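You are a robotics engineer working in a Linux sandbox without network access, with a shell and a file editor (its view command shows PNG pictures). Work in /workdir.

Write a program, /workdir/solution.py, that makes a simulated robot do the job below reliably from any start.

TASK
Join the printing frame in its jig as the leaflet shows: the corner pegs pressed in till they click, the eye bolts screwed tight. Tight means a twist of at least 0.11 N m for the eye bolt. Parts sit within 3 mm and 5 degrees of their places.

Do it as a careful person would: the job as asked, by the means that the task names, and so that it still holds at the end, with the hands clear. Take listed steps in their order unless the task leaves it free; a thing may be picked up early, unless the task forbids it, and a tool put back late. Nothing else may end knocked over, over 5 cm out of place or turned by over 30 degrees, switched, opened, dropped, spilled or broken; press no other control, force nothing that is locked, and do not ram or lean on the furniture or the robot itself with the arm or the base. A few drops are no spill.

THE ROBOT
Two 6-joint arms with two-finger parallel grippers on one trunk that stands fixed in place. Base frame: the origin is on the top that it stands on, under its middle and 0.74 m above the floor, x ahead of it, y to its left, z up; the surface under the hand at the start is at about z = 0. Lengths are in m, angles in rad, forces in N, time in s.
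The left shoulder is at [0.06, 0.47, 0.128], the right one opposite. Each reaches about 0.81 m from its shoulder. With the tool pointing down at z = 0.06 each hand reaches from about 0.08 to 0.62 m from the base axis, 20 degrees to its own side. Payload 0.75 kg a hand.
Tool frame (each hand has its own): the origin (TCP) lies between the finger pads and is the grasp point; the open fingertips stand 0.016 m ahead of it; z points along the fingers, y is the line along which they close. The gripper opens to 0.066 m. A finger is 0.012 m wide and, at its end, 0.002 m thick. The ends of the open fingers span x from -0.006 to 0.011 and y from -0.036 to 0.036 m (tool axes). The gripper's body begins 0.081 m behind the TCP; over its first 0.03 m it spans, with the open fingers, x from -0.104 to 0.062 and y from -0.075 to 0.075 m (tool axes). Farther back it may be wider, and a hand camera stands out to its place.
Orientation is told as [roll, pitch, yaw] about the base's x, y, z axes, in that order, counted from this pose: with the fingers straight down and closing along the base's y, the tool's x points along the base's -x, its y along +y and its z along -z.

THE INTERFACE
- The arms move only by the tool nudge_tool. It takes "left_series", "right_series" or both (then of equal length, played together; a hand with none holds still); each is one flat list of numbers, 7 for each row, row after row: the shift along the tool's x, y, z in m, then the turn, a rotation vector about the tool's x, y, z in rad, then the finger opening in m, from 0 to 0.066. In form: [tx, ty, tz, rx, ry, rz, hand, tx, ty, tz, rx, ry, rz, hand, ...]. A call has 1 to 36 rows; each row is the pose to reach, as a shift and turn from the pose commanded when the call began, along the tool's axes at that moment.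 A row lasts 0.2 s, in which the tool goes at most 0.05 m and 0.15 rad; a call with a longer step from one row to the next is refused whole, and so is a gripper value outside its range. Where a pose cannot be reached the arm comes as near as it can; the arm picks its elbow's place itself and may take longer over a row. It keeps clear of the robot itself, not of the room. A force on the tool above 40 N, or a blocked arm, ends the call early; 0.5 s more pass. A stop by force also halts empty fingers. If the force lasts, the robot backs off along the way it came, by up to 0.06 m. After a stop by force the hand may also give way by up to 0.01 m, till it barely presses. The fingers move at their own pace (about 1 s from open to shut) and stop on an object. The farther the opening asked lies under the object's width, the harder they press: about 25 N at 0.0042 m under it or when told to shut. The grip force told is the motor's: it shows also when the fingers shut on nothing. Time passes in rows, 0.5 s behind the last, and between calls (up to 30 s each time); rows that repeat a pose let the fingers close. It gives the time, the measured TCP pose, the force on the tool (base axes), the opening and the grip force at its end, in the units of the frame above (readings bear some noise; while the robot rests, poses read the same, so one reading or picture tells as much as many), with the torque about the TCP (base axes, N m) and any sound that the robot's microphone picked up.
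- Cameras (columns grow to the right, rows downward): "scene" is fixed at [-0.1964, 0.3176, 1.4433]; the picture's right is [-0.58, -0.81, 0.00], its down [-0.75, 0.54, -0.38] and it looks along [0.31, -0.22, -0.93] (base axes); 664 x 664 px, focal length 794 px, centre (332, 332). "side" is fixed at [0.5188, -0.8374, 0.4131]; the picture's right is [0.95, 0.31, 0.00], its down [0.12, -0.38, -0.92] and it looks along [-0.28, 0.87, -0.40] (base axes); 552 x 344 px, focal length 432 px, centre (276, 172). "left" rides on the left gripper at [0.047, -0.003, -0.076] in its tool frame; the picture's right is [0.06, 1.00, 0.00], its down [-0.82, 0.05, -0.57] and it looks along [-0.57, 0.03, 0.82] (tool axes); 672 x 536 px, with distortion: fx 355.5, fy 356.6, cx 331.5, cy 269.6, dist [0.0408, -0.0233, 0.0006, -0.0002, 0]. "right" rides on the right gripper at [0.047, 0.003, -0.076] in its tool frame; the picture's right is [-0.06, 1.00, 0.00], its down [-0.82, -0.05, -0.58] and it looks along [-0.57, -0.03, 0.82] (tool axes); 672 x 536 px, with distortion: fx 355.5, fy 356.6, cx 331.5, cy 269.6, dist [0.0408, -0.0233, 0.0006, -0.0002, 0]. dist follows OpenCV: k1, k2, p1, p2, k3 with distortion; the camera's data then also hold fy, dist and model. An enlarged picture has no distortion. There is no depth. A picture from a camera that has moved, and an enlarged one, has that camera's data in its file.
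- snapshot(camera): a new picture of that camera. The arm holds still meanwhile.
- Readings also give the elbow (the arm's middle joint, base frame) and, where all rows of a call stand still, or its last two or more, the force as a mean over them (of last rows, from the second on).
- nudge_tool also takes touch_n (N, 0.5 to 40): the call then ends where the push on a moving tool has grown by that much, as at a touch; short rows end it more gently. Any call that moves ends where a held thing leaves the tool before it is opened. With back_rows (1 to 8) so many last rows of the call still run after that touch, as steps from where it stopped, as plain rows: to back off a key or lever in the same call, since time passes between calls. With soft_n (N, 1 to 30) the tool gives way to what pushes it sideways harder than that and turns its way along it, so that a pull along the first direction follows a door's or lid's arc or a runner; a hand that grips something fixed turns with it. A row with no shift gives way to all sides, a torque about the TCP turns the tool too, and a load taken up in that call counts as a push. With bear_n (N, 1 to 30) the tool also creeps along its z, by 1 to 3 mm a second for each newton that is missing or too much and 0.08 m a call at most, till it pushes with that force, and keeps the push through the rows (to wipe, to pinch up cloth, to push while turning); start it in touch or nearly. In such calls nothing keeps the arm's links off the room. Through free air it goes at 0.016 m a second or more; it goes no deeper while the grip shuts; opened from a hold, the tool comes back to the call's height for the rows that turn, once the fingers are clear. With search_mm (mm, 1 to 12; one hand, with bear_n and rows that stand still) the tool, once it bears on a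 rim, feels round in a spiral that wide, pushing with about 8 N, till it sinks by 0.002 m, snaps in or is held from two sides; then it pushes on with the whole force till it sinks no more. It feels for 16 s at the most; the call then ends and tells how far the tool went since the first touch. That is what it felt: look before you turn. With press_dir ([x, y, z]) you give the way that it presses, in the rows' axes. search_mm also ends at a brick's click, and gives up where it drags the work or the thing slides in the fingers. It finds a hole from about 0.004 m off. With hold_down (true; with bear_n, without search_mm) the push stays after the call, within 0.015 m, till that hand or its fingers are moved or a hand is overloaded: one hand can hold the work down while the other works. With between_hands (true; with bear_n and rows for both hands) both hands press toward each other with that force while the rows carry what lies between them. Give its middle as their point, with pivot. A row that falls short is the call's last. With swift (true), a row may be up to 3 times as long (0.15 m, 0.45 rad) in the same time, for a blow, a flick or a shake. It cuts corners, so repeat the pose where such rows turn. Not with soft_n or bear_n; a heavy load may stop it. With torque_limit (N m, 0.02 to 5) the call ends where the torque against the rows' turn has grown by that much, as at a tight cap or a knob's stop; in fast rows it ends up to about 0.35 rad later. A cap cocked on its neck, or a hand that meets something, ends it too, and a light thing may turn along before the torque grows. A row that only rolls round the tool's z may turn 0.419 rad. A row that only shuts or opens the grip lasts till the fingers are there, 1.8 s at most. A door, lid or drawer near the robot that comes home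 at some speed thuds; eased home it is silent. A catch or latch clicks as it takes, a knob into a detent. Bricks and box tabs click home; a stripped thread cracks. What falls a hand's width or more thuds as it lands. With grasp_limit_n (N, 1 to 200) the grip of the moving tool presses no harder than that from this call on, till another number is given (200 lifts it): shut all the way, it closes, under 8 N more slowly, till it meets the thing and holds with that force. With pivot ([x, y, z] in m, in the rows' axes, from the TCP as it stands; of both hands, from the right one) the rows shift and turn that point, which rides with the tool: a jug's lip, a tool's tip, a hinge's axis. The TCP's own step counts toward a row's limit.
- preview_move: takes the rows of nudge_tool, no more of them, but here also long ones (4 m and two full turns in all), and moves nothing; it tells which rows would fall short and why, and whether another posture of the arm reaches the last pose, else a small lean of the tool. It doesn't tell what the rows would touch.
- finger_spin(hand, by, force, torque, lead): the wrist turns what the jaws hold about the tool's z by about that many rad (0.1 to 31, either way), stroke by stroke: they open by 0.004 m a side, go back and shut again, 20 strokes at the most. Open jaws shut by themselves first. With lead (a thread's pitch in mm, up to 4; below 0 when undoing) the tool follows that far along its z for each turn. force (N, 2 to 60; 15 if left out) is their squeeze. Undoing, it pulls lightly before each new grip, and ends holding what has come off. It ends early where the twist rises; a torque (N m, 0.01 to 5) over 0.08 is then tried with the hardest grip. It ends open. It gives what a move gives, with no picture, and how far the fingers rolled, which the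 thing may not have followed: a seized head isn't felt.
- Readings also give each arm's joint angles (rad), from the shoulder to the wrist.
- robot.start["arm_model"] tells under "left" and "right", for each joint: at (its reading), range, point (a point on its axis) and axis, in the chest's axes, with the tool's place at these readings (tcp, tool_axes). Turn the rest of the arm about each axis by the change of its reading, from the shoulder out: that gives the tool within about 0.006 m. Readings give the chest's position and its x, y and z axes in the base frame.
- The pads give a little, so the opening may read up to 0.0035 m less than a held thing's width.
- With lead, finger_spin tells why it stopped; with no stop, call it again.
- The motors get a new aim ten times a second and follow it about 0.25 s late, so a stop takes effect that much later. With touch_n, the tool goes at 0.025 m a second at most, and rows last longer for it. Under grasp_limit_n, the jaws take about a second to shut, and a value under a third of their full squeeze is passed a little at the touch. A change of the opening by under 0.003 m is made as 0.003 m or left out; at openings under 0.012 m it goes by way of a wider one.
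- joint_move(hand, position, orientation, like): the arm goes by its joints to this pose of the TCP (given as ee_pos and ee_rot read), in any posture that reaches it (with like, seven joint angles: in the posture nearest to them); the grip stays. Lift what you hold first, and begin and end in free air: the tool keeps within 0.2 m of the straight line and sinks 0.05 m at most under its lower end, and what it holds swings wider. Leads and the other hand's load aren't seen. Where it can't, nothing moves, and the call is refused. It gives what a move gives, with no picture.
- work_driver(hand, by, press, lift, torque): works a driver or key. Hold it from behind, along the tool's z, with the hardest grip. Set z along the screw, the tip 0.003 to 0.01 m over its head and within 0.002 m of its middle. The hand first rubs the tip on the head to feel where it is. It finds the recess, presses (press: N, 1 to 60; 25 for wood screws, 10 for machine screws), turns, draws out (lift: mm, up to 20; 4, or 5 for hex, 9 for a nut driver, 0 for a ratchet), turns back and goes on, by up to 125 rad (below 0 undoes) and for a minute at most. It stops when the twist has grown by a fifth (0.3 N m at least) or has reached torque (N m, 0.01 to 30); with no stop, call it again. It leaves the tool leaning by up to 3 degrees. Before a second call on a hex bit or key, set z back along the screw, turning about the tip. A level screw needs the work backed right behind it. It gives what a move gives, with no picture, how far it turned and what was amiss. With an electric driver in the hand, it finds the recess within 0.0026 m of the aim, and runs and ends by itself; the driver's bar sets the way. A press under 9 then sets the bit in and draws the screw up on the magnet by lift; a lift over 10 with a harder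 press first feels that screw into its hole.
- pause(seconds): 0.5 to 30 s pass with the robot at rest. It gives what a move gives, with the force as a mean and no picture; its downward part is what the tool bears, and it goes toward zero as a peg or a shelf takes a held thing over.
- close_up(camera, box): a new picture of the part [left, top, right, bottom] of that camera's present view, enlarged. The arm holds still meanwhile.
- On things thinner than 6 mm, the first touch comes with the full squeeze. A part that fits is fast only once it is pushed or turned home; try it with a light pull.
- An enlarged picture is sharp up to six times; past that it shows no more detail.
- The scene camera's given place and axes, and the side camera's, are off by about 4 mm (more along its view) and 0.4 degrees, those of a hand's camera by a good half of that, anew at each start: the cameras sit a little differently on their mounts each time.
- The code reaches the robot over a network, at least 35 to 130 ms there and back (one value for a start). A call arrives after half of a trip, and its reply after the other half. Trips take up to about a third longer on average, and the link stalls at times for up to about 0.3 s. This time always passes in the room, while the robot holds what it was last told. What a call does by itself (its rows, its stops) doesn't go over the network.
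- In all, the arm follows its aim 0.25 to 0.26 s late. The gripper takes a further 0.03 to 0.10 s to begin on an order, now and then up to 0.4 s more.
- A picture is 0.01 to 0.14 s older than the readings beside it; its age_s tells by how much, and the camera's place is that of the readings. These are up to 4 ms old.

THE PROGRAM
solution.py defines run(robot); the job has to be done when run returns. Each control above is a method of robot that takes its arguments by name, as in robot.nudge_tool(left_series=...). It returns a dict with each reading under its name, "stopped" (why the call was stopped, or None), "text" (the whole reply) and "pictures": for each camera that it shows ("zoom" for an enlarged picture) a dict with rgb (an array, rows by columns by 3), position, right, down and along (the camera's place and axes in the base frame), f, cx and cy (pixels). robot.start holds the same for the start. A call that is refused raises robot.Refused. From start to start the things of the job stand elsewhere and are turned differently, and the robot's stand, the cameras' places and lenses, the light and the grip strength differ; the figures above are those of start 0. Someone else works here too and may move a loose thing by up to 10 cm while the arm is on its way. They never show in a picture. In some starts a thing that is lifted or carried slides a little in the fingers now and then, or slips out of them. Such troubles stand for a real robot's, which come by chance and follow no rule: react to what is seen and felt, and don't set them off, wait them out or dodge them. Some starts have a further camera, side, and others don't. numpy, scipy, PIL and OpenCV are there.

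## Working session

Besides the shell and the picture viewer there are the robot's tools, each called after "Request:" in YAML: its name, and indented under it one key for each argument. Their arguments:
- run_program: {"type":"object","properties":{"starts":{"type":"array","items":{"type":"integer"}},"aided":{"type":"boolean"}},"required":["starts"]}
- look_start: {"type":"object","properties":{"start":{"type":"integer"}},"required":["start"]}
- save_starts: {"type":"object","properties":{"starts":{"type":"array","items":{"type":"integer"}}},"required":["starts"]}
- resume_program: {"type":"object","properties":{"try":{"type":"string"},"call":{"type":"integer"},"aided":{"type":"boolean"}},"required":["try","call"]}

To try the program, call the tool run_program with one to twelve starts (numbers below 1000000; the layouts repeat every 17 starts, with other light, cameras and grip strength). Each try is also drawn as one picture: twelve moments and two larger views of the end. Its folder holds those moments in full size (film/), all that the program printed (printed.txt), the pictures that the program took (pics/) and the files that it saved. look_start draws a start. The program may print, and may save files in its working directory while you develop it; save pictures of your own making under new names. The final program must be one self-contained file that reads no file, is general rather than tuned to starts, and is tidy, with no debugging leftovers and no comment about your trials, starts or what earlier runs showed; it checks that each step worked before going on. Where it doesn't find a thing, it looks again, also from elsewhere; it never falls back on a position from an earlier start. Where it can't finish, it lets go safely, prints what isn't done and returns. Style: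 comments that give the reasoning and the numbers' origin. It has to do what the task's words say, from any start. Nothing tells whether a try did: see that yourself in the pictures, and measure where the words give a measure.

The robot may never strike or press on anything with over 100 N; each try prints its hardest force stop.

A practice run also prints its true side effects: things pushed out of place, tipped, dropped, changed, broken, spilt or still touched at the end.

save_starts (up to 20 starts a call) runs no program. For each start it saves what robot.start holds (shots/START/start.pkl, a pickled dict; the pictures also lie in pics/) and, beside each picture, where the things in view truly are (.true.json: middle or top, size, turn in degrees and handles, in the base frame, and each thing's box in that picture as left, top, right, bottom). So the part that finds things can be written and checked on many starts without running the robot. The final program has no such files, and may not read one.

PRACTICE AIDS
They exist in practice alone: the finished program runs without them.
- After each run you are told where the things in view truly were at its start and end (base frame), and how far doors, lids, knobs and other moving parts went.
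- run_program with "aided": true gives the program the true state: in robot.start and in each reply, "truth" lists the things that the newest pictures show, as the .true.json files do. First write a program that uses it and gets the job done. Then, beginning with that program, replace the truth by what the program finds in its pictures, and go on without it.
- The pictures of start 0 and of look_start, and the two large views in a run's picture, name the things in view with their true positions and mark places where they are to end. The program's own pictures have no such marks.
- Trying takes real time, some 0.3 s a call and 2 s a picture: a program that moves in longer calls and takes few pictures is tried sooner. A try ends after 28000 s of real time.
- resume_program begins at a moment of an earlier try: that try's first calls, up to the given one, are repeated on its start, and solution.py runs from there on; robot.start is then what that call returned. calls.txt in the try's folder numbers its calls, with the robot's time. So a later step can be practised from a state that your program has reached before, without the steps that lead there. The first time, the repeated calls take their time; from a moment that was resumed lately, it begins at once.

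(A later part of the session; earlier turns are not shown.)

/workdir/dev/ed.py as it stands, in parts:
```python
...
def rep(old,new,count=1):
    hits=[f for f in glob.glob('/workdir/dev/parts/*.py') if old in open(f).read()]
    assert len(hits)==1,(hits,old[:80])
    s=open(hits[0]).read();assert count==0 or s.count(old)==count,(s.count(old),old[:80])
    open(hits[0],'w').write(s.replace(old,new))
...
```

```bash
cd /workdir/dev; cat parts/e_find.py parts/f_locate.py parts/g_room.py
```

```text
# ---------------------------------------------------------------- finding things in a plan view

LEVEL = np.array([0.003, 0.003, 1e-5, 1e-5, 1e-5, 0.03])  # slack of a thing that lies flat
SMALL = ("peg", "bolt")
STOCK = {"peg holder": 1, "dark bar": 1, "pale bar": 1, "short bar": 2, "bolt holder": 1,
         "peg": 4, "bolt": 2}


class Thing:
    def __init__(self, kind, T, merit=1.0):
        self.kind, self.T, self.shape = kind, T, SHAPES[kind]
        self.merit = merit  # how well its shape suited the pictures
        self.views = []  # pictures of it since it last moved
        self.looks = None  # how the scene camera last saw its spot
        self.mounted = False  # whether it is in its place in the frame

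    @property
    def middle(self):
        return carry(self.T, self.shape.middle)

    def distance(self, points):
        return self.shape.distance(carry(inv(self.T), points))

    def overlaps(self, other):
        return other.distance(carry(self.T, self.shape.corners)).min() < -0.005

    def bodies(self):
        return [carry(self.T, solid.corners) for solid in self.shape.solids]


class Tones:
    """A plan view's pixels sorted by colour against the green bench, which takes out the cast.

    In natural logarithms, wood is 0.5 to 0.8 warmer (red over blue) and 0.3 to 0.55 redder (red
    over green) than the bench; grey things are 0.1 to 0.2 redder; shadows keep the bench's hue.
    """

    def __init__(self, plan):
        self.plan, self.cell = plan, plan.eye[2] / plan.focal
        seen = plan.hidden == 0
        r, g, b = np.moveaxis(np.log(blur(plan.rgb.astype(np.float32), 1.2) + 6), -1, 0)
        light, red, warm = (r + g + b) / 3, r - g, r - b
        sparse = [a[::5, ::5][seen[::5, ::5]] for a in (light, red, warm)]
        bench = sparse[1] < np.percentile(sparse[1], 8) + 0.12
        self.light, self.red, self.warm = (a - np.median(s[bench])
                                           for a, s in zip((light, red, warm), sparse))
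        self.wood = seen & (self.warm > 0.33) & (self.red > 0.17)
        self.white = seen & (self.light > 0.1) & (self.red > 0.1) & (self.warm < 0.33)

    def pixels(self, length):
        return max(1, int(round(length / self.cell)))

    def blobs(self, mask, least, most):
        """Middles and masks' labels of the blobs whose area (m^2) is in that range."""
        _, labels, stats, middles = cv2.connectedComponentsWithStats(mask.astype(np.uint8))
        area = stats[:, cv2.CC_STAT_AREA] * self.cell ** 2
        keep = [i for i in np.argsort(-area) if i and least < area[i] < most]
        return middles[keep], keep, labels

    def rings(self, field, inner, outer, order):
        """How well a field of directions (times order) points outward in a ring round each pixel."""
        n = self.pixels(outer) + 1
        spot = ground_grid((-n, -n), (n + 1, n + 1), 1) @ (1, 1j, 0) * self.cell
        band = (abs(spot) > inner) & (abs(spot) < outer)
        ring = band * np.exp(1j * order * np.angle(spot)) / band.sum()
        return sum(cv2.filter2D(part(field), -1, part(ring)) for part in (np.real, np.imag))

    def peaks(self, score, least, apart):
        highest = cv2.dilate(score, np.ones((self.pixels(apart),) * 2, np.uint8))
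        rows, columns = np.nonzero((score > least) & (score >= highest))
        return np.c_[columns, rows][np.argsort(-score[rows, columns])]


def find_jig(tones):
    """Match a stencil of the board, with its green stops and a bare rim, to the wood."""
    cell, plan, shape = 0.003, tones.plan, SHAPES["jig"]
    grid = ground_grid((-0.05, -0.6), (0.75, 0.6), cell, BOARD)
    wood = cv2.remap(tones.wood.astype(np.float32), plan.project(grid).astype(np.float32), None, 1)
    spots = ground_grid((-0.2, -0.2), (0.2, 0.2), cell, BOARD)
    best = (0, None)
    for yaw in rad(np.arange(-180, 0, 3)):  # this half turn keeps the jig's y away from the robot
        local = spots @ turn(Z * yaw)
        board = shape.solids[0].distance(local - 0.001 * Z)
        stencil = (board < 0) - 2.0 * ((board > 0) & (board < 0.009))
        stencil[shape.distance(local + 0.008 * Z) < 0] = -2
        score = cv2.matchTemplate(wood, stencil.astype(np.float32), cv2.TM_CCORR)
        _, value, _, (u, v) = cv2.minMaxLoc(score / (stencil > 0).sum())
        if value > best[0]:
            best = (value, flat(*(grid[v, u] - spots[0, 0]), yaw))
    if best[0] > 0.5:
        T, met, _ = fit_edges(shape, best[1], [plan], LEVEL * 2, (0.006, 0.004, 0.002, 0.0012, 0.001))
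        if met > 0.35:
            return Thing("jig", T)


def find_leaflet(tones):
    """The big white card, by its lower edge, which stands on the bench. It slopes at 54 degrees."""
    _, keep, labels = tones.blobs(grow(tones.white, tones.pixels(0.003)), 0.02, 0.4)
    for label in keep:
        hull = cv2.convexHull(cv2.findNonZero((labels == label).astype(np.uint8)))
        corners = tones.plan.on_plane(cv2.approxPolyDP(hull, tones.pixels(0.008), True)[:, 0], 0)
        sides = [(a, b) for a, b in zip(corners, np.roll(corners, 1, 0))
                 if 0.2 < norm(a - b) < 0.5 and abs(unit(a - b)[1]) > 0.9]
        if sides and corners[:, 0].min() > 0.3:  # the pale floor lies nearer than that
            a, b = sorted(min(sides, key=lambda side: side[0][0] + side[1][0]), key=lambda p: p[1])
            return Thing("leaflet", flat(*(a + b) / 2, heading(a - b)) @ pose(turn(X * rad(54))))


def find_holes(tones):
    """Pixels where the picture gets lighter outward all round a hole's rim, with wood beyond."""
    slope = cv2.Sobel(tones.light, -1, 1, 0) + 1j * cv2.Sobel(tones.light, -1, 0, 1)
    score = tones.rings(slope / (np.abs(slope) + 0.3), 0.003, 0.006, 1)
    score *= tones.rings(tones.wood.astype(np.complex64), 0.008, 0.011, 0) > 0.6
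    return tones.peaks(score, 0.3, 0.016)


def find_wood(tones, floor, kinds):
    """Bars and holders: two holes at the right distance suggest one, its edges must confirm it."""
    plan, holes, found = tones.plan, find_holes(tones), []
    for kind in kinds:
        shape = SHAPES[kind]
        half, height = shape.holes[0, [0, 2]]
        top = np.outer(np.linspace(-0.8, 0.8, 30), X * half) + Z * shape.corners[:, 2].max()
        top = np.vstack([top + 0.01 * Y, top - 0.01 * Y])
        for pair in ((a, b) for i, a in enumerate(holes) for b in holes[:i]):
            a, b = plan.on_plane(pair, height)
            z = floor((a + b) / 2)
            a, b = plan.on_plane(pair, height + z)
            if abs(norm(a - b) - 2 * half) > 0.005:
                continue
            T = flat(*((a + b) / 2)[:2], z, heading(a - b))
            at = plan.project(carry(T, top)).T[::-1]
            if (ndimage.map_coordinates(tones.wood, at, order=0).mean() < 0.85
                    or any(t.distance(carry(T, top)).min() < 0.002 for t in found)):
                continue
            # The further holes tell the dark bar from the pale one, the holder from a short bar.
            inside, beside = (ndimage.map_coordinates(
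                tones.light, plan.project(carry(T, shape.holes[:, :3] + step)).T[::-1], order=0)
                for step in (0, 0.01 * X))
            if (beside - inside)[2:].min(initial=1) < 0.25:
                continue
            T, met, _ = fit_edges(shape, T, [plan], LEVEL)
            if met > 0.5:
                found.append(Thing(kind, T, met / 0.6))
    return found


def small_spots(tones):
    """Pixels where a bolt may be (a ring of edges: its eye), and where a peg or a bolt on edge
    may be (a dark spot that is greyer than its ground), the likeliest first."""
    plan, seen = tones.plan, tones.plan.hidden == 0
    eyes = tones.rings(edge_field(plan.rgb, plan.hidden), 0.0075, 0.015, 2)
    chequer = np.indices(seen.shape).sum(0) % 2 * 255
    light = np.clip(128 + 60 * tones.light, 0, 255)
    ground = cv2.medianBlur(np.where(seen, light, chequer).astype(np.uint8), tones.pixels(0.05) | 1)
    odd = np.minimum(np.abs(light - ground) / 60, 0.7) * (tones.red > 0.03) * (tones.warm < 0.3) * seen
    return tones.peaks(eyes, 0.2, 0.03), tones.peaks(blur(odd, tones.pixels(0.006)), 0.08, 0.03)


def find_small(tones, floor, wanted, others):
    """Pegs and bolts on their sides; wanted tells how many of each. Doubtful ones come, too."""
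    plan, found = tones.plan, []
    eyes, spots = small_spots(tones)
    for kind, pixels, leaning in (("bolt", eyes, False), ("peg", spots, False), ("bolt", spots, False),
                                  ("peg", spots, True), ("bolt", [*eyes[:2], *spots], True)):
        shape = SHAPES[kind]
        for pixel in pixels[:12]:
            sure = [t for t in found if t.merit > 1]
            head = plan.on_plane(pixel, floor(plan.on_plane(pixel, 0.014)) + shape.HEAD_HEIGHT)
            if (sum(t.kind == kind for t in sure) < wanted[kind]
                    and all(t.distance(head) > 0.01 for t in sure)):
                thing = Thing(kind, *shape.find([plan], head, leaning))
                if not any(thing.overlaps(other) for other in others):
                    found.append(thing)
    things = []
    for thing in sorted(found, key=lambda t: -t.merit):
        if thing.merit > 0.6 and all(norm(thing.middle - t.middle) > 0.018 for t in things):
            things.append(thing)
    return things


# ---------------------------------------------------------------- where a hand really is
# From here on a hand's pose has its origin midway between the fingers' ends, and the room's
# frame is that of the plan view, which lies a centimetre or so off the robot's own.

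TIP = shift((0.0025, 0, 0.0167))  # the fingers' ends in the tool frame, from their outline


class Fingers:
    """The two wedge-shaped fingers, as measured from their outline at several openings."""
    middle = np.array([0.0445, 0, -0.0927])  # fits turn about the camera's seat

    def __init__(self, opening):
        self.sides = [(way, Y * way * (opening / 2 - 0.0002)) for way in (1, -1)]

    def edges(self, eye):
        lines = np.array([[(3.5, 0, 0), (-3.5, 0, 0), Z],
                          [(-7.5, 0.7, -7), (-19.3, 4, -39.7), -X],
                          [(6.5, 5.3, -7.8), (13.8, 21.5, -44.3), Y + Z]]) / 1000
        rows = np.vstack([line_edge(a + side, b + side, unit(outward), norm(a - b) / 16)
                          for way, side in self.sides for a, b, outward in lines * (1, way, 1)])
        return np.c_[rows, np.ones(len(rows))]

    def bodies(self):
        corners = np.array([(5, 0, 0), (-5, 0, 0), (5, 2, 0), (-36, 8.5, -86), (21, 4.5, -45),
                            (16, 27, -55), (24, 40, -75), (0, 40, -90)]) / 1000
        return [corners * (1, way, 1) + side for way, side in self.sides]


class Ground:
    """The bench and the jig's board as the scene camera saw them: a map to find a camera by."""

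    def __init__(self, plan, jig):
        self.plan, self.jig = plan, jig

    def board_distance(self, points):
        local = carry(inv(self.jig.T), points)[..., :2]
        return (np.abs(local) - self.jig.shape.solids[0].half[:2]).max(-1)

    def height(self, points):
        return BOARD * (self.board_distance(points) < 0)

    def matches(self, view, cell, reach):
        """Rows of [a point of the ground, its pixel in the view, a 2 x 2 weight]."""
        height = view.eye[2]
        middle, half = (view.eye + view.T[:3, 2] * height)[:2], 0.08 + height
        grid = ground_grid(middle - half, middle + half, cell)
        outside = self.board_distance(grid)
        grid[outside < 0, 2] = BOARD
        usable = (np.abs(outside - 0.006) > 0.008) & (norm(grid - view.eye, axis=-1) < 4 * height)
        patterns = []
        for source in (self.plan, view):
            colours, seen = source.softened(0.4 * cell * source.focal / source.eye[2]).look_at(grid)
            patterns.append(colours)
            usable &= seen
        rows = []
        for i, j, offset, weight in match_patches(*(grain(p, usable) for p in patterns), usable, reach):
            seen_at = grid[i, j] + np.r_[offset * cell, 0]
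            rows.append(np.r_[grid[i, j], view.project(seen_at), weight.ravel() / cell])
        return np.reshape(rows, (-1, 9))

    def locate(self, view, slack):
        """Correct view.T, which may be off by slack (m at the ground). Gives the pose's
        information matrix, or None if too little of the ground was recognised."""
        start, fine = view.T, max(0.0007, view.eye[2] / 230)
        prior = np.r_[[slack] * 3, [slack / 0.2] * 3]
        passes = [(0.0016, int(slack / 0.0016) + 2)] * (slack > 0.006) + [(fine, 8), (fine, 3)]
        for cell, reach in passes:
            rows = self.matches(view, cell, reach)
            if len(rows) < 10:
                break
            points, weight = rows[:, :3], rows[:, 5:].reshape(-1, 2, 2) / 0.12
            for width in np.geomspace(3 * reach, 1.5, 9):
                seen = view.on_plane(rows[:, 3:5], points[:, 2:])
                ray = seen - view.eye
                slide = np.eye(3)[:2] - ray[:, :2, None] / ray[:, 2:, None] * Z
                J = weight @ np.concatenate([slide, np.cross(ray[:, None], slide)], 2)
                miss = (weight @ (points - seen)[:, :2, None])[..., 0]
                w = 0.25 / (1 + (miss ** 2).sum(1) / width ** 2) ** 2  # patches overlap fourfold
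                information = np.einsum("n,nki,nkj", w, J, J)
                pull = np.einsum("n,nki,nk", w, J, miss) + gap(view.T, start) / prior ** 2
                view.T = nudged(view.T, np.linalg.solve(information + np.diag(prior ** -2), pull))
            if (norm(miss, axis=1) < 2.5).sum() < 8:
                break
        else:
            return information
        view.T = start


# ---------------------------------------------------------------- what is known of the room

class Setback(Exception):
    """A step didn't work; it may be tried again."""


class Room:
    def __init__(self, shoulders):
        self.jig = self.ground = None
        self.things = []
        self.fixed = [Thing("mast", pose(turn(-Y * rad(14))))]
        self.fixed += [Thing("stand", shift(shoulder * (1, 1, 0))) for shoulder in shoulders]
        self.low, self.high = np.full(2, -np.inf), np.full(2, np.inf)

    def of_kind(self, *kinds):
        return [thing for thing in self.things if thing.kind in kinds]

    def lacking(self):
        return {kind: count - len(self.of_kind(kind)) for kind, count in STOCK.items()}

    def bodies(self, above=0.0, but=None):
        """Convex parts of everything but the board, as far as they rise above that height."""
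        bodies = self.jig.bodies()[1:]
        bodies += [body for t in self.fixed + self.things if t is not but for body in t.bodies()]
        return [np.maximum(body, (-9, -9, above)) for body in bodies if body[:, 2].max() > above]

    def sight(self, view, thing):
        """The view with what may stand in front of the thing blanked out."""
        return view.without(self.bodies(thing.middle[2] + 0.002, thing), 1)

    def chart(self, plan):
        """Learn the fixed things from a plan of the whole bench."""
        tones = Tones(plan)
        self.jig, leaflet = find_jig(tones), find_leaflet(tones)
        if self.jig is None or leaflet is None:
            raise Setback("the jig or the leaflet isn't to be seen")
        self.fixed.append(leaflet)
        self.ground = Ground(plan, self.jig)

    def finish_chart(self, doubtful):
        """Whatever else is big and not green is clutter, such as the ink tub."""
        plan = self.ground.plan.without(self.bodies() + [b for t in doubtful for b in t.bodies()], 4)
        self.ground.plan, tones = plan, Tones(plan.without(self.jig.bodies(), 8))
        # The walls aren't mapped, so the arms stay over the ground that the job's things cover.
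        corners = np.vstack([b for t in self.things + doubtful for b in t.bodies()])[:, :2]
        fixed = np.vstack(self.bodies())[:, :2]
        self.low = np.minimum(corners.min(0) - 0.12, fixed.min(0))
        self.high = np.maximum(corners.max(0) + (0.03, 0.12), fixed.max(0) - 0.01)
        for pixel in tones.blobs(shrink(tones.wood | tones.white, tones.pixels(0.01)), 0.001, 0.03)[0]:
            spot = plan.on_plane(pixel, 0.07) * (1, 1, 0)
            if spot[0] > 0.1:
                self.fixed.append(Thing("clutter", shift(spot)))

    def spot(self, plan):
        """Look in a plan for the things that are lacking. Gives doubtful finds, best first."""
        plan = plan.without(self.bodies(), 1)
        tones, lacking = Tones(plan), self.lacking()
        wood = find_wood(tones, self.ground.height, [k for k in STOCK if lacking[k] and k not in SMALL])
        self.adopt(wood)
        plan.hide(self.bodies(0.01), 1)
        small = find_small(tones, self.ground.height, lacking, self.things + [self.jig])
        self.adopt([thing for thing in small if thing.merit > 1])
        for thing in wood + small:
            thing.views = [plan] * (thing.kind in SMALL)
        return [thing for thing in small if thing not in self.things]

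    def adopt(self, things):
        for thing in sorted(things, key=lambda t: -t.merit):
            if self.lacking()[thing.kind]:
                self.things.append(thing)

    def clearance(self, balls, but=()):
        """The least gap between balls (rows of x, y, z, radius) and anything in the room."""
        points, radii = balls[:, :3], balls[:, 3]
        gaps = [points[:, 2], (self.high - points[:, :2]).min(1) + 0.02,
                (points[:, :2] - self.low).min(1) + 0.02]
        least = min((g - radii).min() for g in gaps)
        for thing in self.fixed + self.things + [self.jig]:
            near = norm(points - thing.middle, axis=1) - radii < thing.shape.radius + least
            if near.any() and thing not in but:
                least = min(least, (thing.distance(points[near]) - radii[near]).min())
        return least
```

```bash
cd /workdir/dev; cat parts/h_arm.py parts/i_job.py x_bars.py tools.py build.py ed.py mont.py
```

```text
# ---------------------------------------------------------------- moving an arm

OPEN = 0.066
FOLDED = np.array([0, -0.25, 1.85, 0, 1.55, 0])  # the hand 0.28 m out and 0.2 m up, pointing down


class TrueChain:
    """The arm as it really stands in the room: the nominal chain with 18 small errors.

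    These are six joint offsets, the stretch of two links, the shift and tilt of its base and of
    its fingertips. SPREAD is how large each may be; together they leave some 0.2 mm unexplained.
    """
    SPREAD = np.array([15, 7, 5, 45, 35, 45, 4, 4, 10, 10, 1.5, 5, 7, 1.2, 0.3, 1.2, 3, 3]) / 1000

    def __init__(self, chain, errors):
        self.errors, self.chain = errors, copy.copy(chain)
        self.chain.upper, self.chain.fore = chain.upper * (1 + errors[6]), chain.fore * (1 + errors[7])
        self.base = nudged(shift(chain.shoulder), np.r_[errors[8:13], 0]) @ shift(-chain.shoulder)
        self.tip = nudged(TIP, np.r_[errors[13:], 0])

    def hand(self, q):
        return self.base @ self.chain.tool(q + self.errors[:6]) @ self.tip

    def solve(self, T, near=np.zeros(6)):
        q = self.chain.solve(inv(self.base) @ T @ inv(self.tip))
        return None if q is None else near + wrap(q - self.errors[:6] - near)


@functools.lru_cache
def hand_balls(opening):
    """Points on the fingers and balls round the gripper, its two cameras and the wrist."""
    fingers = [(x * (0.005 + 0.36 * d), way * (opening / 2 + y), -d, 0)
               for d in (0, 0.006, 0.012, 0.019, 0.027, 0.04, 0.06) for y in (0.1 * d, 0.002 + 0.45 * d)
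               for x in (-1, 0, 1) for way in (1, -1)]
    body = [(0, y, -0.112, 0.03) for y in (-0.055, 0, 0.055)]
    body += [(0.045, 0, -0.108, 0.022), (-0.05, 0, -0.13, 0.03), (-0.09, 0, -0.132, 0.031),
             (0, 0, -0.16, 0.045), (0, 0, -0.215, 0.045)]
    return np.array(fingers + body)


def moved_balls(T, balls):
    return np.c_[carry(T, balls[:, :3]), balls[:, 3]]


class Arm:
    """Joint angles q are as read; poses are the fingertips' true ones in the room."""

    def __init__(self, robot, side):
        start = robot.start
        self.robot, self.side, self.room = robot, side, None
        self.chain = Chain(start["arm_model"][side], np.array(start["chest position"]))
        self.true = TrueChain(self.chain, 0 * TrueChain.SPREAD)
        self.doubt = np.diag(TrueChain.SPREAD ** 2)
        self.inward = -np.sign(self.chain.shoulder[1])
        self.note(start)
        self.aim, self.trim, self.opening = self.q, -self.sag(self.q)[0], OPEN
        self.held = self.in_hand = None
        view = View.of(start["pictures"][side])
        view.T = self.told_mount = inv(self.chain.tool(self.q)) @ view.T
        # The camera sits some millimetres off its told place; the fingers in its picture show where.
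        fingers = fit_edges(Fingers(OPEN), TIP, [view], [0.003] * 3 + [0.004] * 3,
                            (0.01, 0.006, 0.003, 0.0015, 0.001, 0.0006))[0]
        self.mount = inv(fingers) @ view.T

    # ---- readings

    def note(self, reply):
        self.reply = reply
        T = pose(Rotation.from_euler("xyz", self.read("ee_rot")).as_matrix() @ DOWN, self.read("ee_pos"))
        coarse = self.chain.joints(self.read("joint angles"))
        fine = self.chain.solve(T, coarse)  # the pose is read more finely than the angles
        self.q = coarse if fine is None or np.abs(fine - coarse).max() > 0.2 else fine
        return reply

    def read(self, name):
        return np.array(self.reply[f"{self.side}_{name}"])

    @property
    def hand(self):
        return self.true.hand(self.q)

    def balls(self, q, opening=None):
        """Balls that cover the hand and the arm."""
        _, joints, _ = self.chain.frames(q)
        links = np.vstack([np.linspace(joints[1], joints[2], 5)[2:], np.linspace(joints[2], joints[3], 6)])
        return np.vstack([moved_balls(self.true.hand(q), hand_balls(round(opening or self.opening, 3))),
                          np.c_[carry(self.true.base, links), np.full(len(links), 0.045)]])

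    # ---- looking

    def look(self):
        """A picture from this hand. The ground in it shows where the hand truly is."""
        view = View.of(self.robot.snapshot(camera=self.side)["pictures"][self.side])
        q = self.chain.solve(view.T @ inv(self.told_mount), self.q)
        self.q = self.q if q is None else q
        view.T = self.hand @ self.mount
        view.hide([carry(self.hand, b) for b in Fingers(self.read("width")).bodies()], 2)
        held = [carry(self.hand @ self.in_hand, self.held.shape.corners)] if self.held else []
        # The errors drift a little with posture and load.
        self.doubt += np.diag(np.minimum(TrueChain.SPREAD / 50, 0.0004) ** 2)
        J = self.sensitivity()
        slack = 3 * np.sqrt(np.diag(J @ self.doubt @ J.T) @ (1, 1, 1, 0.02, 0.02, 0.02))
        for reach in (np.clip(slack, 0.005, 0.04), 0.02):
            bare = view.without(self.room.bodies() + held, 5)
            information = self.room.ground.locate(bare, reach)
            if information is not None:
                self.learn(bare.T, inv(information) + np.diag(np.repeat([0.0001, 0.0007], 3) ** 2))
                break
        view.T = self.hand @ self.mount
        return view

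    def sensitivity(self):
        """How the camera's pose changes with each of the arm's errors."""
        chains = [TrueChain(self.chain, self.true.errors + step) for step in np.eye(len(self.doubt)) * 1e-5]
        return np.array([gap(self.hand @ self.mount, c.hand(self.q) @ self.mount) for c in chains]).T / 1e-5

    def learn(self, camera, noise):
        """Correct the arm's errors by one sighting of its camera (an iterated Kalman step)."""
        before = self.true.errors
        for _ in range(3):
            J = self.sensitivity()
            gain = self.doubt @ J.T @ inv(J @ self.doubt @ J.T + noise)
            miss = gap(self.hand @ self.mount, camera) + J @ (self.true.errors - before)
            self.true = TrueChain(self.chain, before + gain @ miss)
        self.doubt -= gain @ J @ self.doubt

    # ---- moving

    def sag(self, q):
        """Where a joint's aim must lie to balance gravity, and half its friction's dead band."""
        _, joints, _ = self.chain.frames(q)
        out, fore = norm((joints[3] - joints[1])[:2]), norm((joints[3] - joints[2])[:2])
        return (np.array([0, -0.037 * out, -0.035 * fore, 0, 0, 0]),
                np.array([0.003, 0.003 + 0.013 * out, 0.005, 0.001, 0.003, 0.002]))

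    def send(self, aims, **options):
        """Send rows; they count from the pose last commanded, which is self.aim's."""
        origin, series = inv(self.chain.tool(self.aim)), []
        for aim in aims:
            step = origin @ self.chain.tool(aim)
            series += [*step[:3, 3], *rotvec(step), self.opening]
        self.note(self.robot.nudge_tool(**{f"{self.side}_series": [float(x) for x in series]}, **options))
        self.aim = aims[-1]
        if self.reply["stopped"] or {"bear_n", "soft_n"} & set(options):
            self.lose_aim()
        return self.reply

    def lose_aim(self):
        """The robot has moved its own aim; take it to be where the arm rests."""
        self.aim = self.q + self.sag(self.q)[0] + self.trim

    def follow(self, path, free=True, **options):
        """Go through joint angles, aiming each joint ahead by its sag and its dead band.

        In free air, what is left over at the end teaches the trim for the next move.
        """
        sag, band = self.sag(self.q)
        side, last, aims = np.clip((self.aim - self.q - sag - self.trim) / band, -1, 1), self.q, []
        for q in path:
            side, last, (sag, band) = np.clip(side + (q - last) / 0.001, -1, 1), q, self.sag(q)
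            aims.append(q + sag + self.trim + band * side)
        for k in range(0, len(aims), 36):
            if self.send(aims[k:k + 36], **options)["stopped"]:
                if free:
                    raise Setback(f"the {self.side} arm was stopped: {self.reply['stopped']}")
                return
        if free:
            self.trim = self.trim + np.clip(path[-1] - self.q, -0.015, 0.015) * 0.8

    def line(self, T, step=0.008, **options):
        """Straight to the pose T."""
        move, path = gap(self.hand, T), [self.q]
        for share in np.linspace(0, 1, 2 + int(max(norm(move[:3]) / step, norm(move[3:]) / 0.08)))[1:]:
            path.append(self.true.solve(nudged(self.hand, move * share), path[-1]))
            if path[-1] is None or self.chain.margin(path[-1]) < 0:
                raise Setback(f"the {self.side} arm can't reach there")
        self.follow(path[1:], **options)

    def settle(self, T, within=0.0005, step=0.008):
        """Go to T, and correct until the readings agree. Height may be off by twice as much."""
        for _ in range(8):
            self.line(T, step)
            if norm(gap(self.hand, T) * (1, 1, 0.5, 0.03, 0.03, 0.03)) < within:
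                return True
        return False

    def grip(self, opening, **options):
        self.opening = float(np.clip(opening, 0, OPEN))
        self.send([self.aim] * 2, **options)
        return float(self.read("width"))

    def sweep(self, goal, lift=0.0, pull=0.0):
        """Joint angles on the way to goal, eased, and raised and drawn in along the middle."""
        t = np.linspace(0, 1, 41)[:, None]
        bulge = lift * np.array([0, -1, 0, 0, 1, 0]) + pull * np.array([0, -1, 1.1, 0, -0.1, 0])
        path = self.q + (goal - self.q) * t * t * (3 - 2 * t) + bulge * (1 - (2 * t - 1) ** 4)
        tools = [self.chain.tool(q) for q in path]
        steps = np.array([gap(a, b) for a, b in zip(tools, tools[1:])])
        # At the fastest, a row goes 0.036 m or 0.11 rad, well within the limits.
        rows = np.r_[0, np.cumsum(np.max([norm(steps[:, :3], axis=1) / 0.036, norm(steps[:, 3:], axis=1) / 0.11,
                                          np.abs(np.diff(path, axis=0)).max(1) / 0.15], 0))]
        pace = np.convolve(np.ones(int(rows[-1]) + 1), np.ones(4))
        at = np.cumsum(pace) / pace.sum() * rows[-1]
        return np.array([np.interp(at, rows, column) for column in path.T]).T

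    def room_at(self, path):
        balls = [self.balls(q) for q in path]
        if self.held:
            balls += [moved_balls(self.true.hand(q) @ self.in_hand, self.held.shape.balls) for q in path]
        return self.room.clearance(np.vstack(balls))

    def travel(self, T):
        """Go to T by the lowest way that keeps clear of everything."""
        goal = self.true.solve(T)
        if goal is not None:
            margin = min(0.014, 0.7 * self.room_at([self.q, goal]))
            for lift, pull in sorted(itertools.product((0.02, 0.06, 0.12, 0.2, 0.35), (0, 0.15, 0.35, 0.6)),
                                     key=lambda way: 4 * way[0] + way[1]):
                path = self.sweep(goal, lift, pull)
                if (self.chain.margin(path) > 0 and
                        self.room_at([*path, *(path[1:] + path[:-1]) / 2]) >= margin):
                    return self.follow(path)
        raise Setback(f"the {self.side} arm finds no clear way")

    def ease(self, T):
        """How much leeway the joints have at the pose T; below 0 it can't be used.

        A straight elbow (0.2 rad) and a straight wrist can't be steered finely.
        """
        q = self.true.solve(T)
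        return -1.0 if q is None else min(self.chain.margin(q) - 0.08, q[2] - 0.45, q[4] - 0.3)

    def fold(self, waist=0.0):
        """Draw the hand up and in, then swing it; at 0 it is out of the other arm's reach."""
        for angle in (self.q[0], waist):
            if np.abs(self.q - np.r_[angle, FOLDED[1:]]).max() > 0.1:
                self.follow(self.sweep(np.r_[angle, FOLDED[1:]], 0.05 * (angle != waist)))

    def anchor(self):
        """Command the present aim outright, so that it is known exactly again."""
        T = self.chain.tool(self.aim)
        self.note(self.robot.joint_move(
            hand=self.side, position=T[:3, 3].tolist(),
            orientation=Rotation.from_matrix(T[:3, :3] @ DOWN).as_euler("xyz").tolist(),
            like=np.insert(self.aim * self.chain.sign, 2, 0).tolist()))
        sag, band = self.sag(self.q)
        self.trim = np.clip(self.trim, self.aim - self.q - sag - band, self.aim - self.q - sag + band)


# ---------------------------------------------------------------- looking about

def upright(spot, yaw, tilt=0.0, lean=0.0):
    """A hand's pose. At yaw 0 its camera is toward the robot; tilt lowers the camera's side."""
    return pose(turn(Z * yaw) @ DOWN @ turn(-Y * tilt) @ turn(X * lean), spot)


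class Lookout:
    """Keeps track of the things, with the scene camera and both hands."""

    def __init__(self, robot):
        self.robot = robot
        self.arms = [Arm(robot, side) for side in ("left", "right")]
        self.room = Room([arm.chain.shoulder for arm in self.arms])
        for arm in self.arms:
            arm.room = self.room

    def use(self, arm):
        """Only one arm is over the work at a time."""
        for other in self.arms:
            if other is not arm:
                other.fold()

    def scene(self, box=None):
        """A picture of the scene camera, or of a part of its view, with the arms blanked out."""
        if box is None:
            view = View.of(self.robot.snapshot(camera="scene")["pictures"]["scene"])
        else:
            view = View.of(self.robot.close_up(camera="scene", box=box)["pictures"]["zoom"])
        for arm in self.arms:
            view.hide([ball[:3] + circle(10) * (ball[3] + 0.025) for ball in arm.balls(arm.q)])
        return view

    def survey(self):
        """A plan of the whole bench at 0.6 mm a pixel, from nine enlarged pictures.

        Meanwhile the arms swing back behind the bench's edge, inward since a wall may be near.
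        """
        for arm in self.arms:
            arm.fold(2.7 * arm.inward)
            arm.follow(arm.sweep(np.array([2.7 * arm.inward, 0.2, 1.3, 0, 1.6, 0])))
        whole = View.of(self.robot.start["pictures"]["scene"])
        plan, size = plan_view(whole.eye, (-0.06, -0.8), (0.8, 0.86), 0.0006), whole.hidden.shape[::-1]
        for corner in itertools.product((0, 0.328, 0.655), repeat=2):
            paste(plan, self.scene((np.r_[corner, np.add(corner, 0.345)] * np.tile(size, 2)).tolist()))
        for arm in self.arms:
            arm.fold()
        return plan

    def calibrate(self, arm):
        """A few looks at the ground with the wrist set differently tell an arm's errors apart."""
        self.use(arm)
        waist = heading(self.room.jig.middle - arm.chain.shoulder)
        for out, swing_by, yaw, tilt in ((0.36, 0, 0, 0), (0.3, 0.3, 1.4, -0.5), (0.45, 0.2, -0.6, 0.3)):
            angle = waist + swing_by * arm.inward
            spot = arm.chain.shoulder * (1, 1, 0) + turn(Z * angle) @ (out, 0, 0.1)
            arm.travel(upright(spot, angle + yaw * arm.inward, tilt))
            arm.anchor()
            arm.look()


def run(robot):
    import time
    np.set_printoptions(suppress=True,precision=2,linewidth=170)
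    L=Lookout(robot);room=L.room
    for a in L.arms: a.anchor()
    plan=L.survey();room.chart(plan);d=room.spot(plan);room.finish_chart(d)
    print([(t.kind,round(t.merit,2)) for t in room.things],[(t.kind,round(t.merit,2)) for t in d],[(t.kind,t.middle) for t in room.fixed],room.low,room.high)
    o=Arm.learn
    def learn(s,c,n): print('   innov',s.side,gap(s.hand@s.mount,c)*1e3);o(s,c,n)
    Arm.learn=learn
    ol=Arm.line
    def line(s,T,*a,**k): ol(s,T,*a,**k);print('   line',gap(T,s.hand)*1e3,s.read('force'),'trim',s.trim*1e3,s.reply['stopped'] or '')
    Arm.line=line
    for a in L.arms: L.calibrate(a)
    J=room.jig.T
    shorts=room.of_kind('short bar')
    for t,goal in((room.of_kind('dark bar')[0],flat(0,.075,BOARD,0)),(room.of_kind('pale bar')[0],flat(0,-.075,BOARD,0)),(shorts[0],flat(-.105,0,BOARD,np.pi/2)),(shorts[1],flat(.105,0,BOARD,np.pi/2))):
        opts=[]
        for a in L.arms:
            for f,g,tilt in itertools.product((0,np.pi),(0,np.pi),(0,.25,-.25,.5,-.5)):
                G=upright((0,0,.007),f,tilt);D=J@goal@flat(0,0,0,g)
                e=min(a.ease(shift(Z*u)@P@G) for P in(t.T,D) for u in(0,.05))
                if e>0: opts.append((abs(tilt)-min(e,.3),a,G,D))
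        _,a,G,D=min(opts,key=lambda o:o[0]);print(t.kind,a.side,_)
        L.use(a);a.opening=.05;a.travel(shift(Z*.05)@t.T@G);a.line(shift(Z*.05)@t.T@G)
        v=a.look();T,met,si=t.shape.fit(t.T,[room.sight(v,t)],LEVEL);print('fit',gap(t.T,T)*1e3,met,si);t.T=T
        a.settle(shift(Z*.012)@t.T@G,.001);a.settle(t.T@G)
        print('grip',a.grip(0),a.read('gripper_force'),a.reply['text'].split('chest axes')[1][50:])
        room.things.remove(t);a.held=t;a.in_hand=inv(a.hand)@t.T
        def inhand():
            v=a.look();T,met,si=t.shape.fit(a.hand@a.in_hand,[v],[.002]*3+[.03]*3);print('inhand',gap(a.in_hand,inv(a.hand)@T)*1e3,met,si,a.read('width'));return inv(a.hand)@T
        inhand();a.line(shift(Z*.052)@t.T@G);inhand()
        a.travel(shift(Z*.04)@D@G);a.line(shift(Z*.03)@D@G);a.in_hand=inhand()
        H=D@inv(a.in_hand);a.settle(shift(Z*.02)@H);a.settle(shift(Z*.014)@H,.0007)
        for z in(.008,.003,0,-.002,-.004): a.line(shift(Z*z)@H,free=z>0)
        inhand();a.grip(.04);a.held=None;room.things.append(t);t.T=D;a.line(shift(Z*.05)@H)
        v=a.look();T,met,si=t.shape.fit(t.T,[room.sight(v,t)],LEVEL);print('placed',gap(t.T,T)*1e3,met,si);t.T=T
from t_map import *
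def truthT(t):
    n=t['name'];y=rad(t['yaw']);c=np.array(t['centre'])
    kind={'pale long bar':'pale bar','dark long bar':'dark bar','short bar':'short bar','corner peg':'peg','eye bolt':'bolt','peg holder':'peg holder','eye bolt holder':'bolt holder'}.get(n)
    if kind is None: return None,None
    if kind in('peg','bolt'):
        R=turn(Z*y)@turn(X*rad(t['tilt']));return kind,pose(R,c)@shift(-SHAPES[kind].middle)
    return kind,flat(c[0],c[1],c[2]-t['size'][2]/2,y+(0 if 'long' in n else np.pi/2))
def overlay(view,shape,T,size=400,pad=1.15,centre=None,radius=None,gamma=.7):
    m=carry(T,shape.middle if centre is None else centre);c=view.project(m);r=(radius or shape.radius)*pad*view.scale(m);k=size/2/r
    M=np.array([[k,0,size/2-k*c[0]],[0,k,size/2-k*c[1]]])
    im=cv2.warpAffine(view.rgb,M,(size,size),flags=cv2.INTER_CUBIC);im=(255*(im/255.)**gamma).astype('u1')
    hid=cv2.warpAffine(view.hidden,M,(size,size),flags=0)>0;im[hid,2]=np.minimum(im[hid,2].astype(int)+40,255)
    if isinstance(shape,EyeBolt): shape.skin=shape.skins[FINE];e=shape.skin[abs((unit(shape.skin[:,3:])*unit(carry(inv(T),view.eye)-shape.skin[:,:3])).sum(1))<.13][::3]
    else: e=shape.edges(carry(inv(T),view.eye))
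    for u in (view.project(carry(T,e[:,:3]))-c)*k+size/2: cv2.circle(im,(int(u[0]*16),int(u[1]*16)),14,(255,0,0),-1,cv2.LINE_AA,4)
    return im
def sheet(ims,cols,out='/tmp/a.png'):
    ims=list(ims)
    while len(ims)%cols: ims.append(ims[0]*0)
    cv2.imwrite(out,np.vstack([np.hstack(ims[i:i+cols]) for i in range(0,len(ims),cols)])[...,::-1])
import glob,sys
src=''.join(open(f).read() for f in sorted(glob.glob('/workdir/dev/parts/*.py')))
src=src.rstrip('\n')+'\n'
open('/workdir/dev/lib.py','w').write(src)
if len(sys.argv)>1:
    extra=open(sys.argv[1]).read() if sys.argv[1]!='final' else ''
    open('/workdir/solution.py','w').write(src+extra)
import glob,re
def rep(old,new,count=1):
    hits=[f for f in glob.glob('/workdir/dev/parts/*.py') if old in open(f).read()]
    assert len(hits)==1,(hits,old[:80])
    s=open(hits[0]).read();assert count==0 or s.count(old)==count,(s.count(old),old[:80])
    open(hits[0],'w').write(s.replace(old,new))
def redef(name,new,cls=None):
    """replace a def/class (top level, or a method of cls) by new text"""
    for f in glob.glob('/workdir/dev/parts/*.py'):
        s=open(f).read();start=0
        if cls:
            m=re.search(r'^class %s\b'%cls,s,re.M)
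            if not m: continue
            start=m.start()
        ind='    ' if cls else ''
        m=re.compile(r'^(%s@\w+\n)?%s(def|class) %s\b'%(ind,ind,name),re.M).search(s,start)
        if not m: continue
        e=re.compile(r'\n+(?=^ {0,%d}[^ \n])|\n*\Z'%len(ind),re.M).search(s,m.end())
        new=new.strip('\n')
        open(f,'w').write(s[:m.start()]+new+s[e.start():] if new else s[:m.start()]+s[e.end():]);return
    raise KeyError(name)
import sys
from PIL import Image, ImageDraw
def mont(files,out,cols=3,w=660,label=True):
    ims=[Image.open(f).convert('RGB') for f in files]
    ims=[im.resize((w,int(im.height*w/im.width)),Image.LANCZOS) for im in ims]
    h=max(i.height for i in ims)
    rows=(len(ims)+cols-1)//cols
    W=Image.new('RGB',(w*cols,h*rows))
    for i,im in enumerate(ims):
        if label: ImageDraw.Draw(im).text((3,3),files[i].split('/')[-1],fill=(255,255,0))
        W.paste(im,((i%cols)*w,(i//cols)*h))
    W.save(out)
if __name__=='__main__':
    mont(sys.argv[4:],sys.argv[1],int(sys.argv[2]),int(sys.argv[3]))
```

```bash
cd /workdir/dev; ./py - <<'E'
from ed import *
rep("[(0.0016, int(slack / 0.0016) + 2)] * (slack > 0.006)","[(0.0016, int(slack / 0.0016) + 2)] * int(slack > 0.006)")
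E
./py build.py x_bars.py; cat py; ls /workdir/runs | tail -5; df -h /workdir | tail -1
```

```text
#!/bin/bash
cd /workdir/dev; PYTHONPATH=$PYTHONPATH:/workdir/dev OMP_NUM_THREADS=1 OPENBLAS_NUM_THREADS=1 exec python3 "$@"
009_start0
009_start4
009_start5
009_start7
010_start7
/dev/vda        252G  2.5G   79G   4% /
```

View /workdir/start0/pics/000_scene.png

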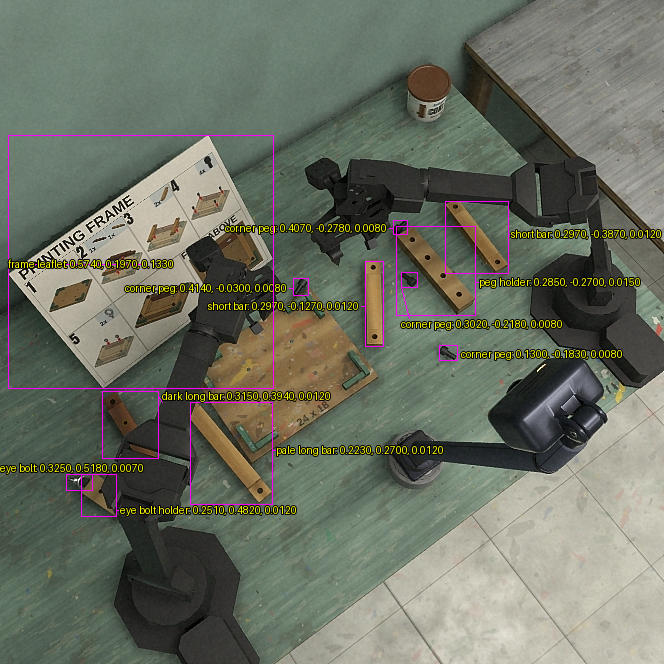

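Request:
run_program:
  starts: [10,8]
  aided: true

```text
start 10: the program crashed; ended at 186 s after 130 calls; force stops 0; side effects: none; picture: runs/011_start10/film.png
truly, at the start (base frame, m): pale long bar middle [0.293, 0.232, 0.012], turned -2.0 degrees; dark long bar middle [0.157, 0.293, 0.012], turned -3.0 degrees; short bar middle [0.081, -0.258, 0.012], turned -165.0 degrees; short bar middle [0.52, -0.398, 0.012], turned 170.0 degrees; corner peg middle [0.292, -0.191, 0.008], turned -63.0 degrees; corner peg middle [0.25, -0.442, 0.008], turned 152.0 degrees; corner peg middle [0.443, -0.259, 0.008], turned -105.0 degrees; corner peg middle [0.36, -0.17, 0.008], turned -135.0 degrees; eye bolt middle [0.413, 0.161, 0.007], turned 97.0 degrees; eye bolt middle [0.191, 0.161, 0.007], turned 96.0 degrees; peg holder middle [0.285, -0.37, 0.015], turned -90.0 degrees; frame leaflet middle [0.581, 0.035, 0.133], turned -96.0 degrees; eye bolt holder middle [0.285, 0.37, 0.012], turned -90.0 degrees
truly, at the end (base frame, m): pale long bar middle [0.213, -0.001, 0.024], turned -90.0 degrees; dark long bar middle [0.361, -0.001, 0.024], turned 90.0 degrees; short bar middle [0.081, -0.258, 0.012], turned -165.0 degrees; short bar middle [0.52, -0.398, 0.012], turned 170.0 degrees; corner peg middle [0.292, -0.191, 0.008], turned -63.0 degrees; corner peg middle [0.25, -0.442, 0.008], turned 152.0 degrees; corner peg middle [0.443, -0.259, 0.008], turned -105.0 degrees; corner peg middle [0.36, -0.17, 0.008], turned -135.0 degrees; eye bolt middle [0.413, 0.161, 0.007], turned 97.0 degrees; eye bolt middle [0.191, 0.161, 0.007], turned 96.0 degrees; peg holder middle [0.285, -0.37, 0.015], turned -90.0 degrees; lid middle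 [0.62, -0.61, 0.081], turned -80.0 degrees; frame leaflet middle [0.581, 0.035, 0.133], turned -96.0 degrees; empty brown ink tub middle [0.62, -0.61, 0.041], turned -80.0 degrees; eye bolt holder middle [0.285, 0.37, 0.012], turned -90.0 degrees
 [-0.6  0.9 -2.2] trim [-1.71 -3.75  5.45  1.33 -3.97 -1.78] 
   line [ 0.39  0.45 -0.38  2.14 -1.66  2.97] [ 1.4 -3.1 -1.9] trim [-1.76 -4.17  5.12 -0.54 -4.45  1.14] 
   line [ 0.42  0.18 -0.82 -1.85 -3.58 -0.04] [ 0.7 -4.8 -0.9] trim [-1.49 -3.11  1.   -2.97  0.87  2.13] 
   line [-0.03  0.37  2.34 -2.87 -1.52 -0.22] [ 0.5 -1.9  0.6] trim [-1.42  1.95 -1.32 -3.49  0.68  2.21] 
   line [ 0.34 -0.42  2.04 -1.87  0.51 -0.24] [ 0.   1.9 -0.8] trim [-2.09  3.49  1.72 -2.61 -2.58  1.07] 
   line [ 0.04 -1.78  1.61 -4.88 -0.53 -0.24] [0.  0.4 0.1] trim [-1.64  3.2   6.75 -1.84 -3.48  1.07] 
   line [-0.86  0.02 -0.66  0.11  0.48 -0.32] [ 0.1 -0.7 -0.2] trim [-0.48  3.17  4.96 -1.47 -1.84  1.85] 
   line [-0.48  1.94 -0.49  7.11  2.52  0.71] [-0.4  3.8 -1.1] trim [-0.77  3.66  2.62 -1.2  -6.03  2.05] 
   line [ 0.72 -0.22 -0.48 -1.89  0.51  1.67] [-0.9  2.3  0.1] trim [-2.13  3.03  2.4  -0.31 -3.85  1.73] 
   line [-0.58 -0.72 -0.27 -1.87 -3.47 -4.2 ] [-0.8  1.8 -1. ] trim [ 0.06  3.02  1.66 -2.66 -0.87  1.33] 
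   line [-0.28 -0.62 -0.27 -1.87 -3.45 -4.2 ] [ 1.1  0.  -1.1] trim [ 1.75  3.03  0.9  -4.99  2.12  0.42] 
   line [ 0.71 -0.64  3.69 -2.89  0.52  1.61] [-0.3  1.3  0.9] trim [ 0.49  5.93  6.15 -3.85 -3.95  0.1 ] 
   line [ 0.5  -0.44  3.44 -2.91  0.58  1.44] [-2.   4.  15.4] trim [-0.55  9.39  9.73 -2.65 -8.9  -0.19] 
   line [ 0.42 -0.53  6.28 -8.91 -1.43  1.4 ] [ 0.1  6.3 17. ] trim [-0.55  9.39  9.73 -2.65 -8.9  -0.19] 
   line [ 0.45 -0.44  8.17 -9.91 -3.46  1.45] [-1.   5.6 19.5] trim [-0.55  9.39  9.73 -2.65 -8.9  -0.19] 
   line [  0.63  -0.48   9.75 -11.91  -2.41   1.37] [-1.7  6.7 20.9] trim [-0.55  9.39  9.73 -2.65 -8.9  -0.19] 
   innov left [-0.1  -0.12  0.22 -0.72 -0.29  0.29]
inhand [ -0.4    0.05  -0.62   1.22 -34.18  -1.98] 0.7244542031597935 0.4840764331210191 0.0293
   line [-2.07  2.63 -8.7  13.75  5.16 -1.25] [ 0.1 -0.3 -1.9] trim [ 1.07  2.83 -2.27 -1.88 -1.4   0.2 ] 
   innov left [ 0.22  0.16 -0.23 -0.52  0.    0.02]
placed [ 0.82 -0.33  0.   -0.   -0.    1.88] 0.9776705722634991 0.5647058823529412
Traceback (most recent call last):
  File "solution.py", line 1399, in run
    _,a,G,D=min(opts,key=lambda o:o[0]);print(t.kind,a.side,_)
            ~~~^^^^^^^^^^^^^^^^^^^^^^^^
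ValueError: min() iterable argument is empty

start 8: the program crashed; ended at 199 s after 123 calls; force stops 0; side effects: none; picture: runs/011_start8/film.png
truly, at the start (base frame, m): pale long bar middle [0.319, 0.221, 0.012], turned 4.0 degrees; dark long bar middle [0.364, 0.291, 0.012], turned -1.0 degrees; short bar middle [0.127, -0.168, 0.012], turned -127.0 degrees; short bar middle [0.439, -0.258, 0.012], turned -110.0 degrees; corner peg middle [0.496, -0.138, 0.008], turned 36.0 degrees; corner peg middle [0.203, -0.346, 0.008], turned 95.0 degrees; corner peg middle [0.406, -0.381, 0.008], turned 40.0 degrees; corner peg middle [0.422, -0.466, 0.008], turned -100.0 degrees; eye bolt middle [0.334, 0.1, 0.019], turned 86.0 degrees; eye bolt middle [0.4, 0.444, 0.007], turned 32.0 degrees; frame leaflet middle [0.634, 0.058, 0.133], turned -93.0 degrees; peg holder middle [0.39, -0.346, 0.015], turned -89.0 degrees; eye bolt holder middle [0.335, 0.37, 0.012], turned -90.0 degrees
truly, at the end (base frame, m): pale long bar middle [0.259, 0.0, 0.024], turned 90.0 degrees; dark long bar middle [0.411, -0.001, 0.024], turned -90.0 degrees; short bar middle [0.127, -0.168, 0.012], turned -127.0 degrees; short bar middle [0.439, -0.258, 0.012], turned -110.0 degrees; corner peg middle [0.496, -0.138, 0.008], turned 36.0 degrees; corner peg middle [0.203, -0.346, 0.008], turned 95.0 degrees; corner peg middle [0.406, -0.381, 0.008], turned 40.0 degrees; corner peg middle [0.422, -0.466, 0.008], turned -100.0 degrees; eye bolt middle [0.334, 0.1, 0.019], turned 86.0 degrees; eye bolt middle [0.4, 0.444, 0.007], turned 32.0 degrees; peg holder middle [0.39, -0.346, 0.015], turned -89.0 degrees; frame leaflet middle [0.634, 0.058, 0.133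], turned -93.0 degrees; lid middle [0.67, -0.61, 0.081], turned -80.0 degrees; eye bolt holder middle [0.335, 0.37, 0.012], turned -90.0 degrees; empty brown ink tub middle [0.67, -0.61, 0.041], turned -80.0 degrees
  line [ 0.61 -0.42  0.48 -4.06 -1.47  0.7 ] [ 1.  -3.6 -1.3] trim [ 0.26 -7.48  1.01 -0.58 -2.6   0.5 ] 
   line [ 0.83  0.01  0.59 -2.05 -1.57 -4.31] [-1.1  0.8 -2.2] trim [-0.71 -6.32  0.59 -1.09 -1.33 -3.78] 
   line [ 0.49 -0.4   2.67 -2.08 -1.43  2.64] [-0.2  3.5 -1.3] trim [-1.03 -4.27  4.37 -1.52 -5.19 -1.86] 
   line [ 0.75 -0.53 -0.41 -5.08 -3.47 -0.3 ] [ 0.2 -0.9 -0.2] trim [-1.37 -3.07  1.12 -2.51  1.68 -2.18] 
   line [ 0.15 -0.63  4.29 -5.07 -3.46 -0.27] [ 0.4 -0.9  0.1] trim [-0.83  2.53  3.14 -3.51 -1.12 -1.55] 
   line [-1.36  0.22 -0.99  3.02  5.41 -1.07] [-1.7  3.  -1.1] trim [-0.26  0.73  3.56 -0.35 -3.66 -2.73] 
   line [-0.7  -0.56 -1.59 -2.01  1.46 -1.1 ] [ 1.7 -3.9 -0.9] trim [ 0.38 -0.52  1.39  1.44  0.78 -3.49] 
   line [ 0.11  0.85 -0.49  4.93 -1.44  4.78] [-0.9 -0.6 -1.5] trim [ 0.78 -1.33  1.43 -1.28 -1.64  1.49] 
   line [-0.11  0.41  0.01  2.96  0.51  2.82] [-1.9 -0.7 -2.1] trim [ 0.9  -1.95  2.54 -1.86 -4.46  4.03] 
   line [ 0.37 -1.02  2.82 -7.06 -3.46  1.89] [ 1.  -1.6 -0.5] trim [ 1.12  2.33  2.82 -2.22 -2.74  5.88] 
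   line [ 0.32  0.11 -0.14  0.01  2.37  0.09] [-0.7  0.4  0.5] trim [-0.14  1.55  3.81 -0.4  -3.72  4.13] 
   line [ 0.21  0.16 -0.13  2.03  3.34  0.15] [-1.1  0.1 -0.2] trim [-0.14  1.55  3.81 -0.4  -3.72  4.13] 
   line [ 0.27 -0.57  1.57  0.02  0.32 -3.9 ] [0.2 0.4 0.7] trim [-0.14  1.55  3.81 -0.4  -3.72  4.13] 
   line [-0.13 -0.67  2.67  0.02  0.33 -3.88] [-1.7  0.8  9.9] trim [-0.14  1.55  3.81 -0.4  -3.72  4.13] 
   innov left [-0.26  0.1   0.07 -0.56 -0.08 -0.2 ]
inhand [ 0.61  0.19  0.09 -5.8  -6.08  0.88] 0.9102490465715528 0.5063291139240507 0.0292
   line [ 1.08  0.87 -5.36  6.75  3.45 -4.92] [ 0.  -0.1 -1.9] trim [-2.34 -5.62  1.66  0.02 -0.44 -2.11] 
   innov left [ 0.25 -0.04 -0.28 -0.06  0.31 -0.03]
placed [-0.98  0.45 -0.    0.   -0.   -0.74] 0.9540113255146303 0.5588235294117647
short bar left 0.31104061593219606
Traceback (most recent call last):
  File "solution.py", line 1400, in run
    L.use(a);a.opening=.05;a.travel(shift(Z*.05)@t.T@G);a.line(shift(Z*.05)@t.T@G)
                           ~~~~~~~~^^^^^^^^^^^^^^^^^^^^
  File "solution.py", line 1288, in travel
    raise Setback(f"the {self.side} arm finds no clear way")
<run_path>.Setback: the left arm finds no clear way
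```

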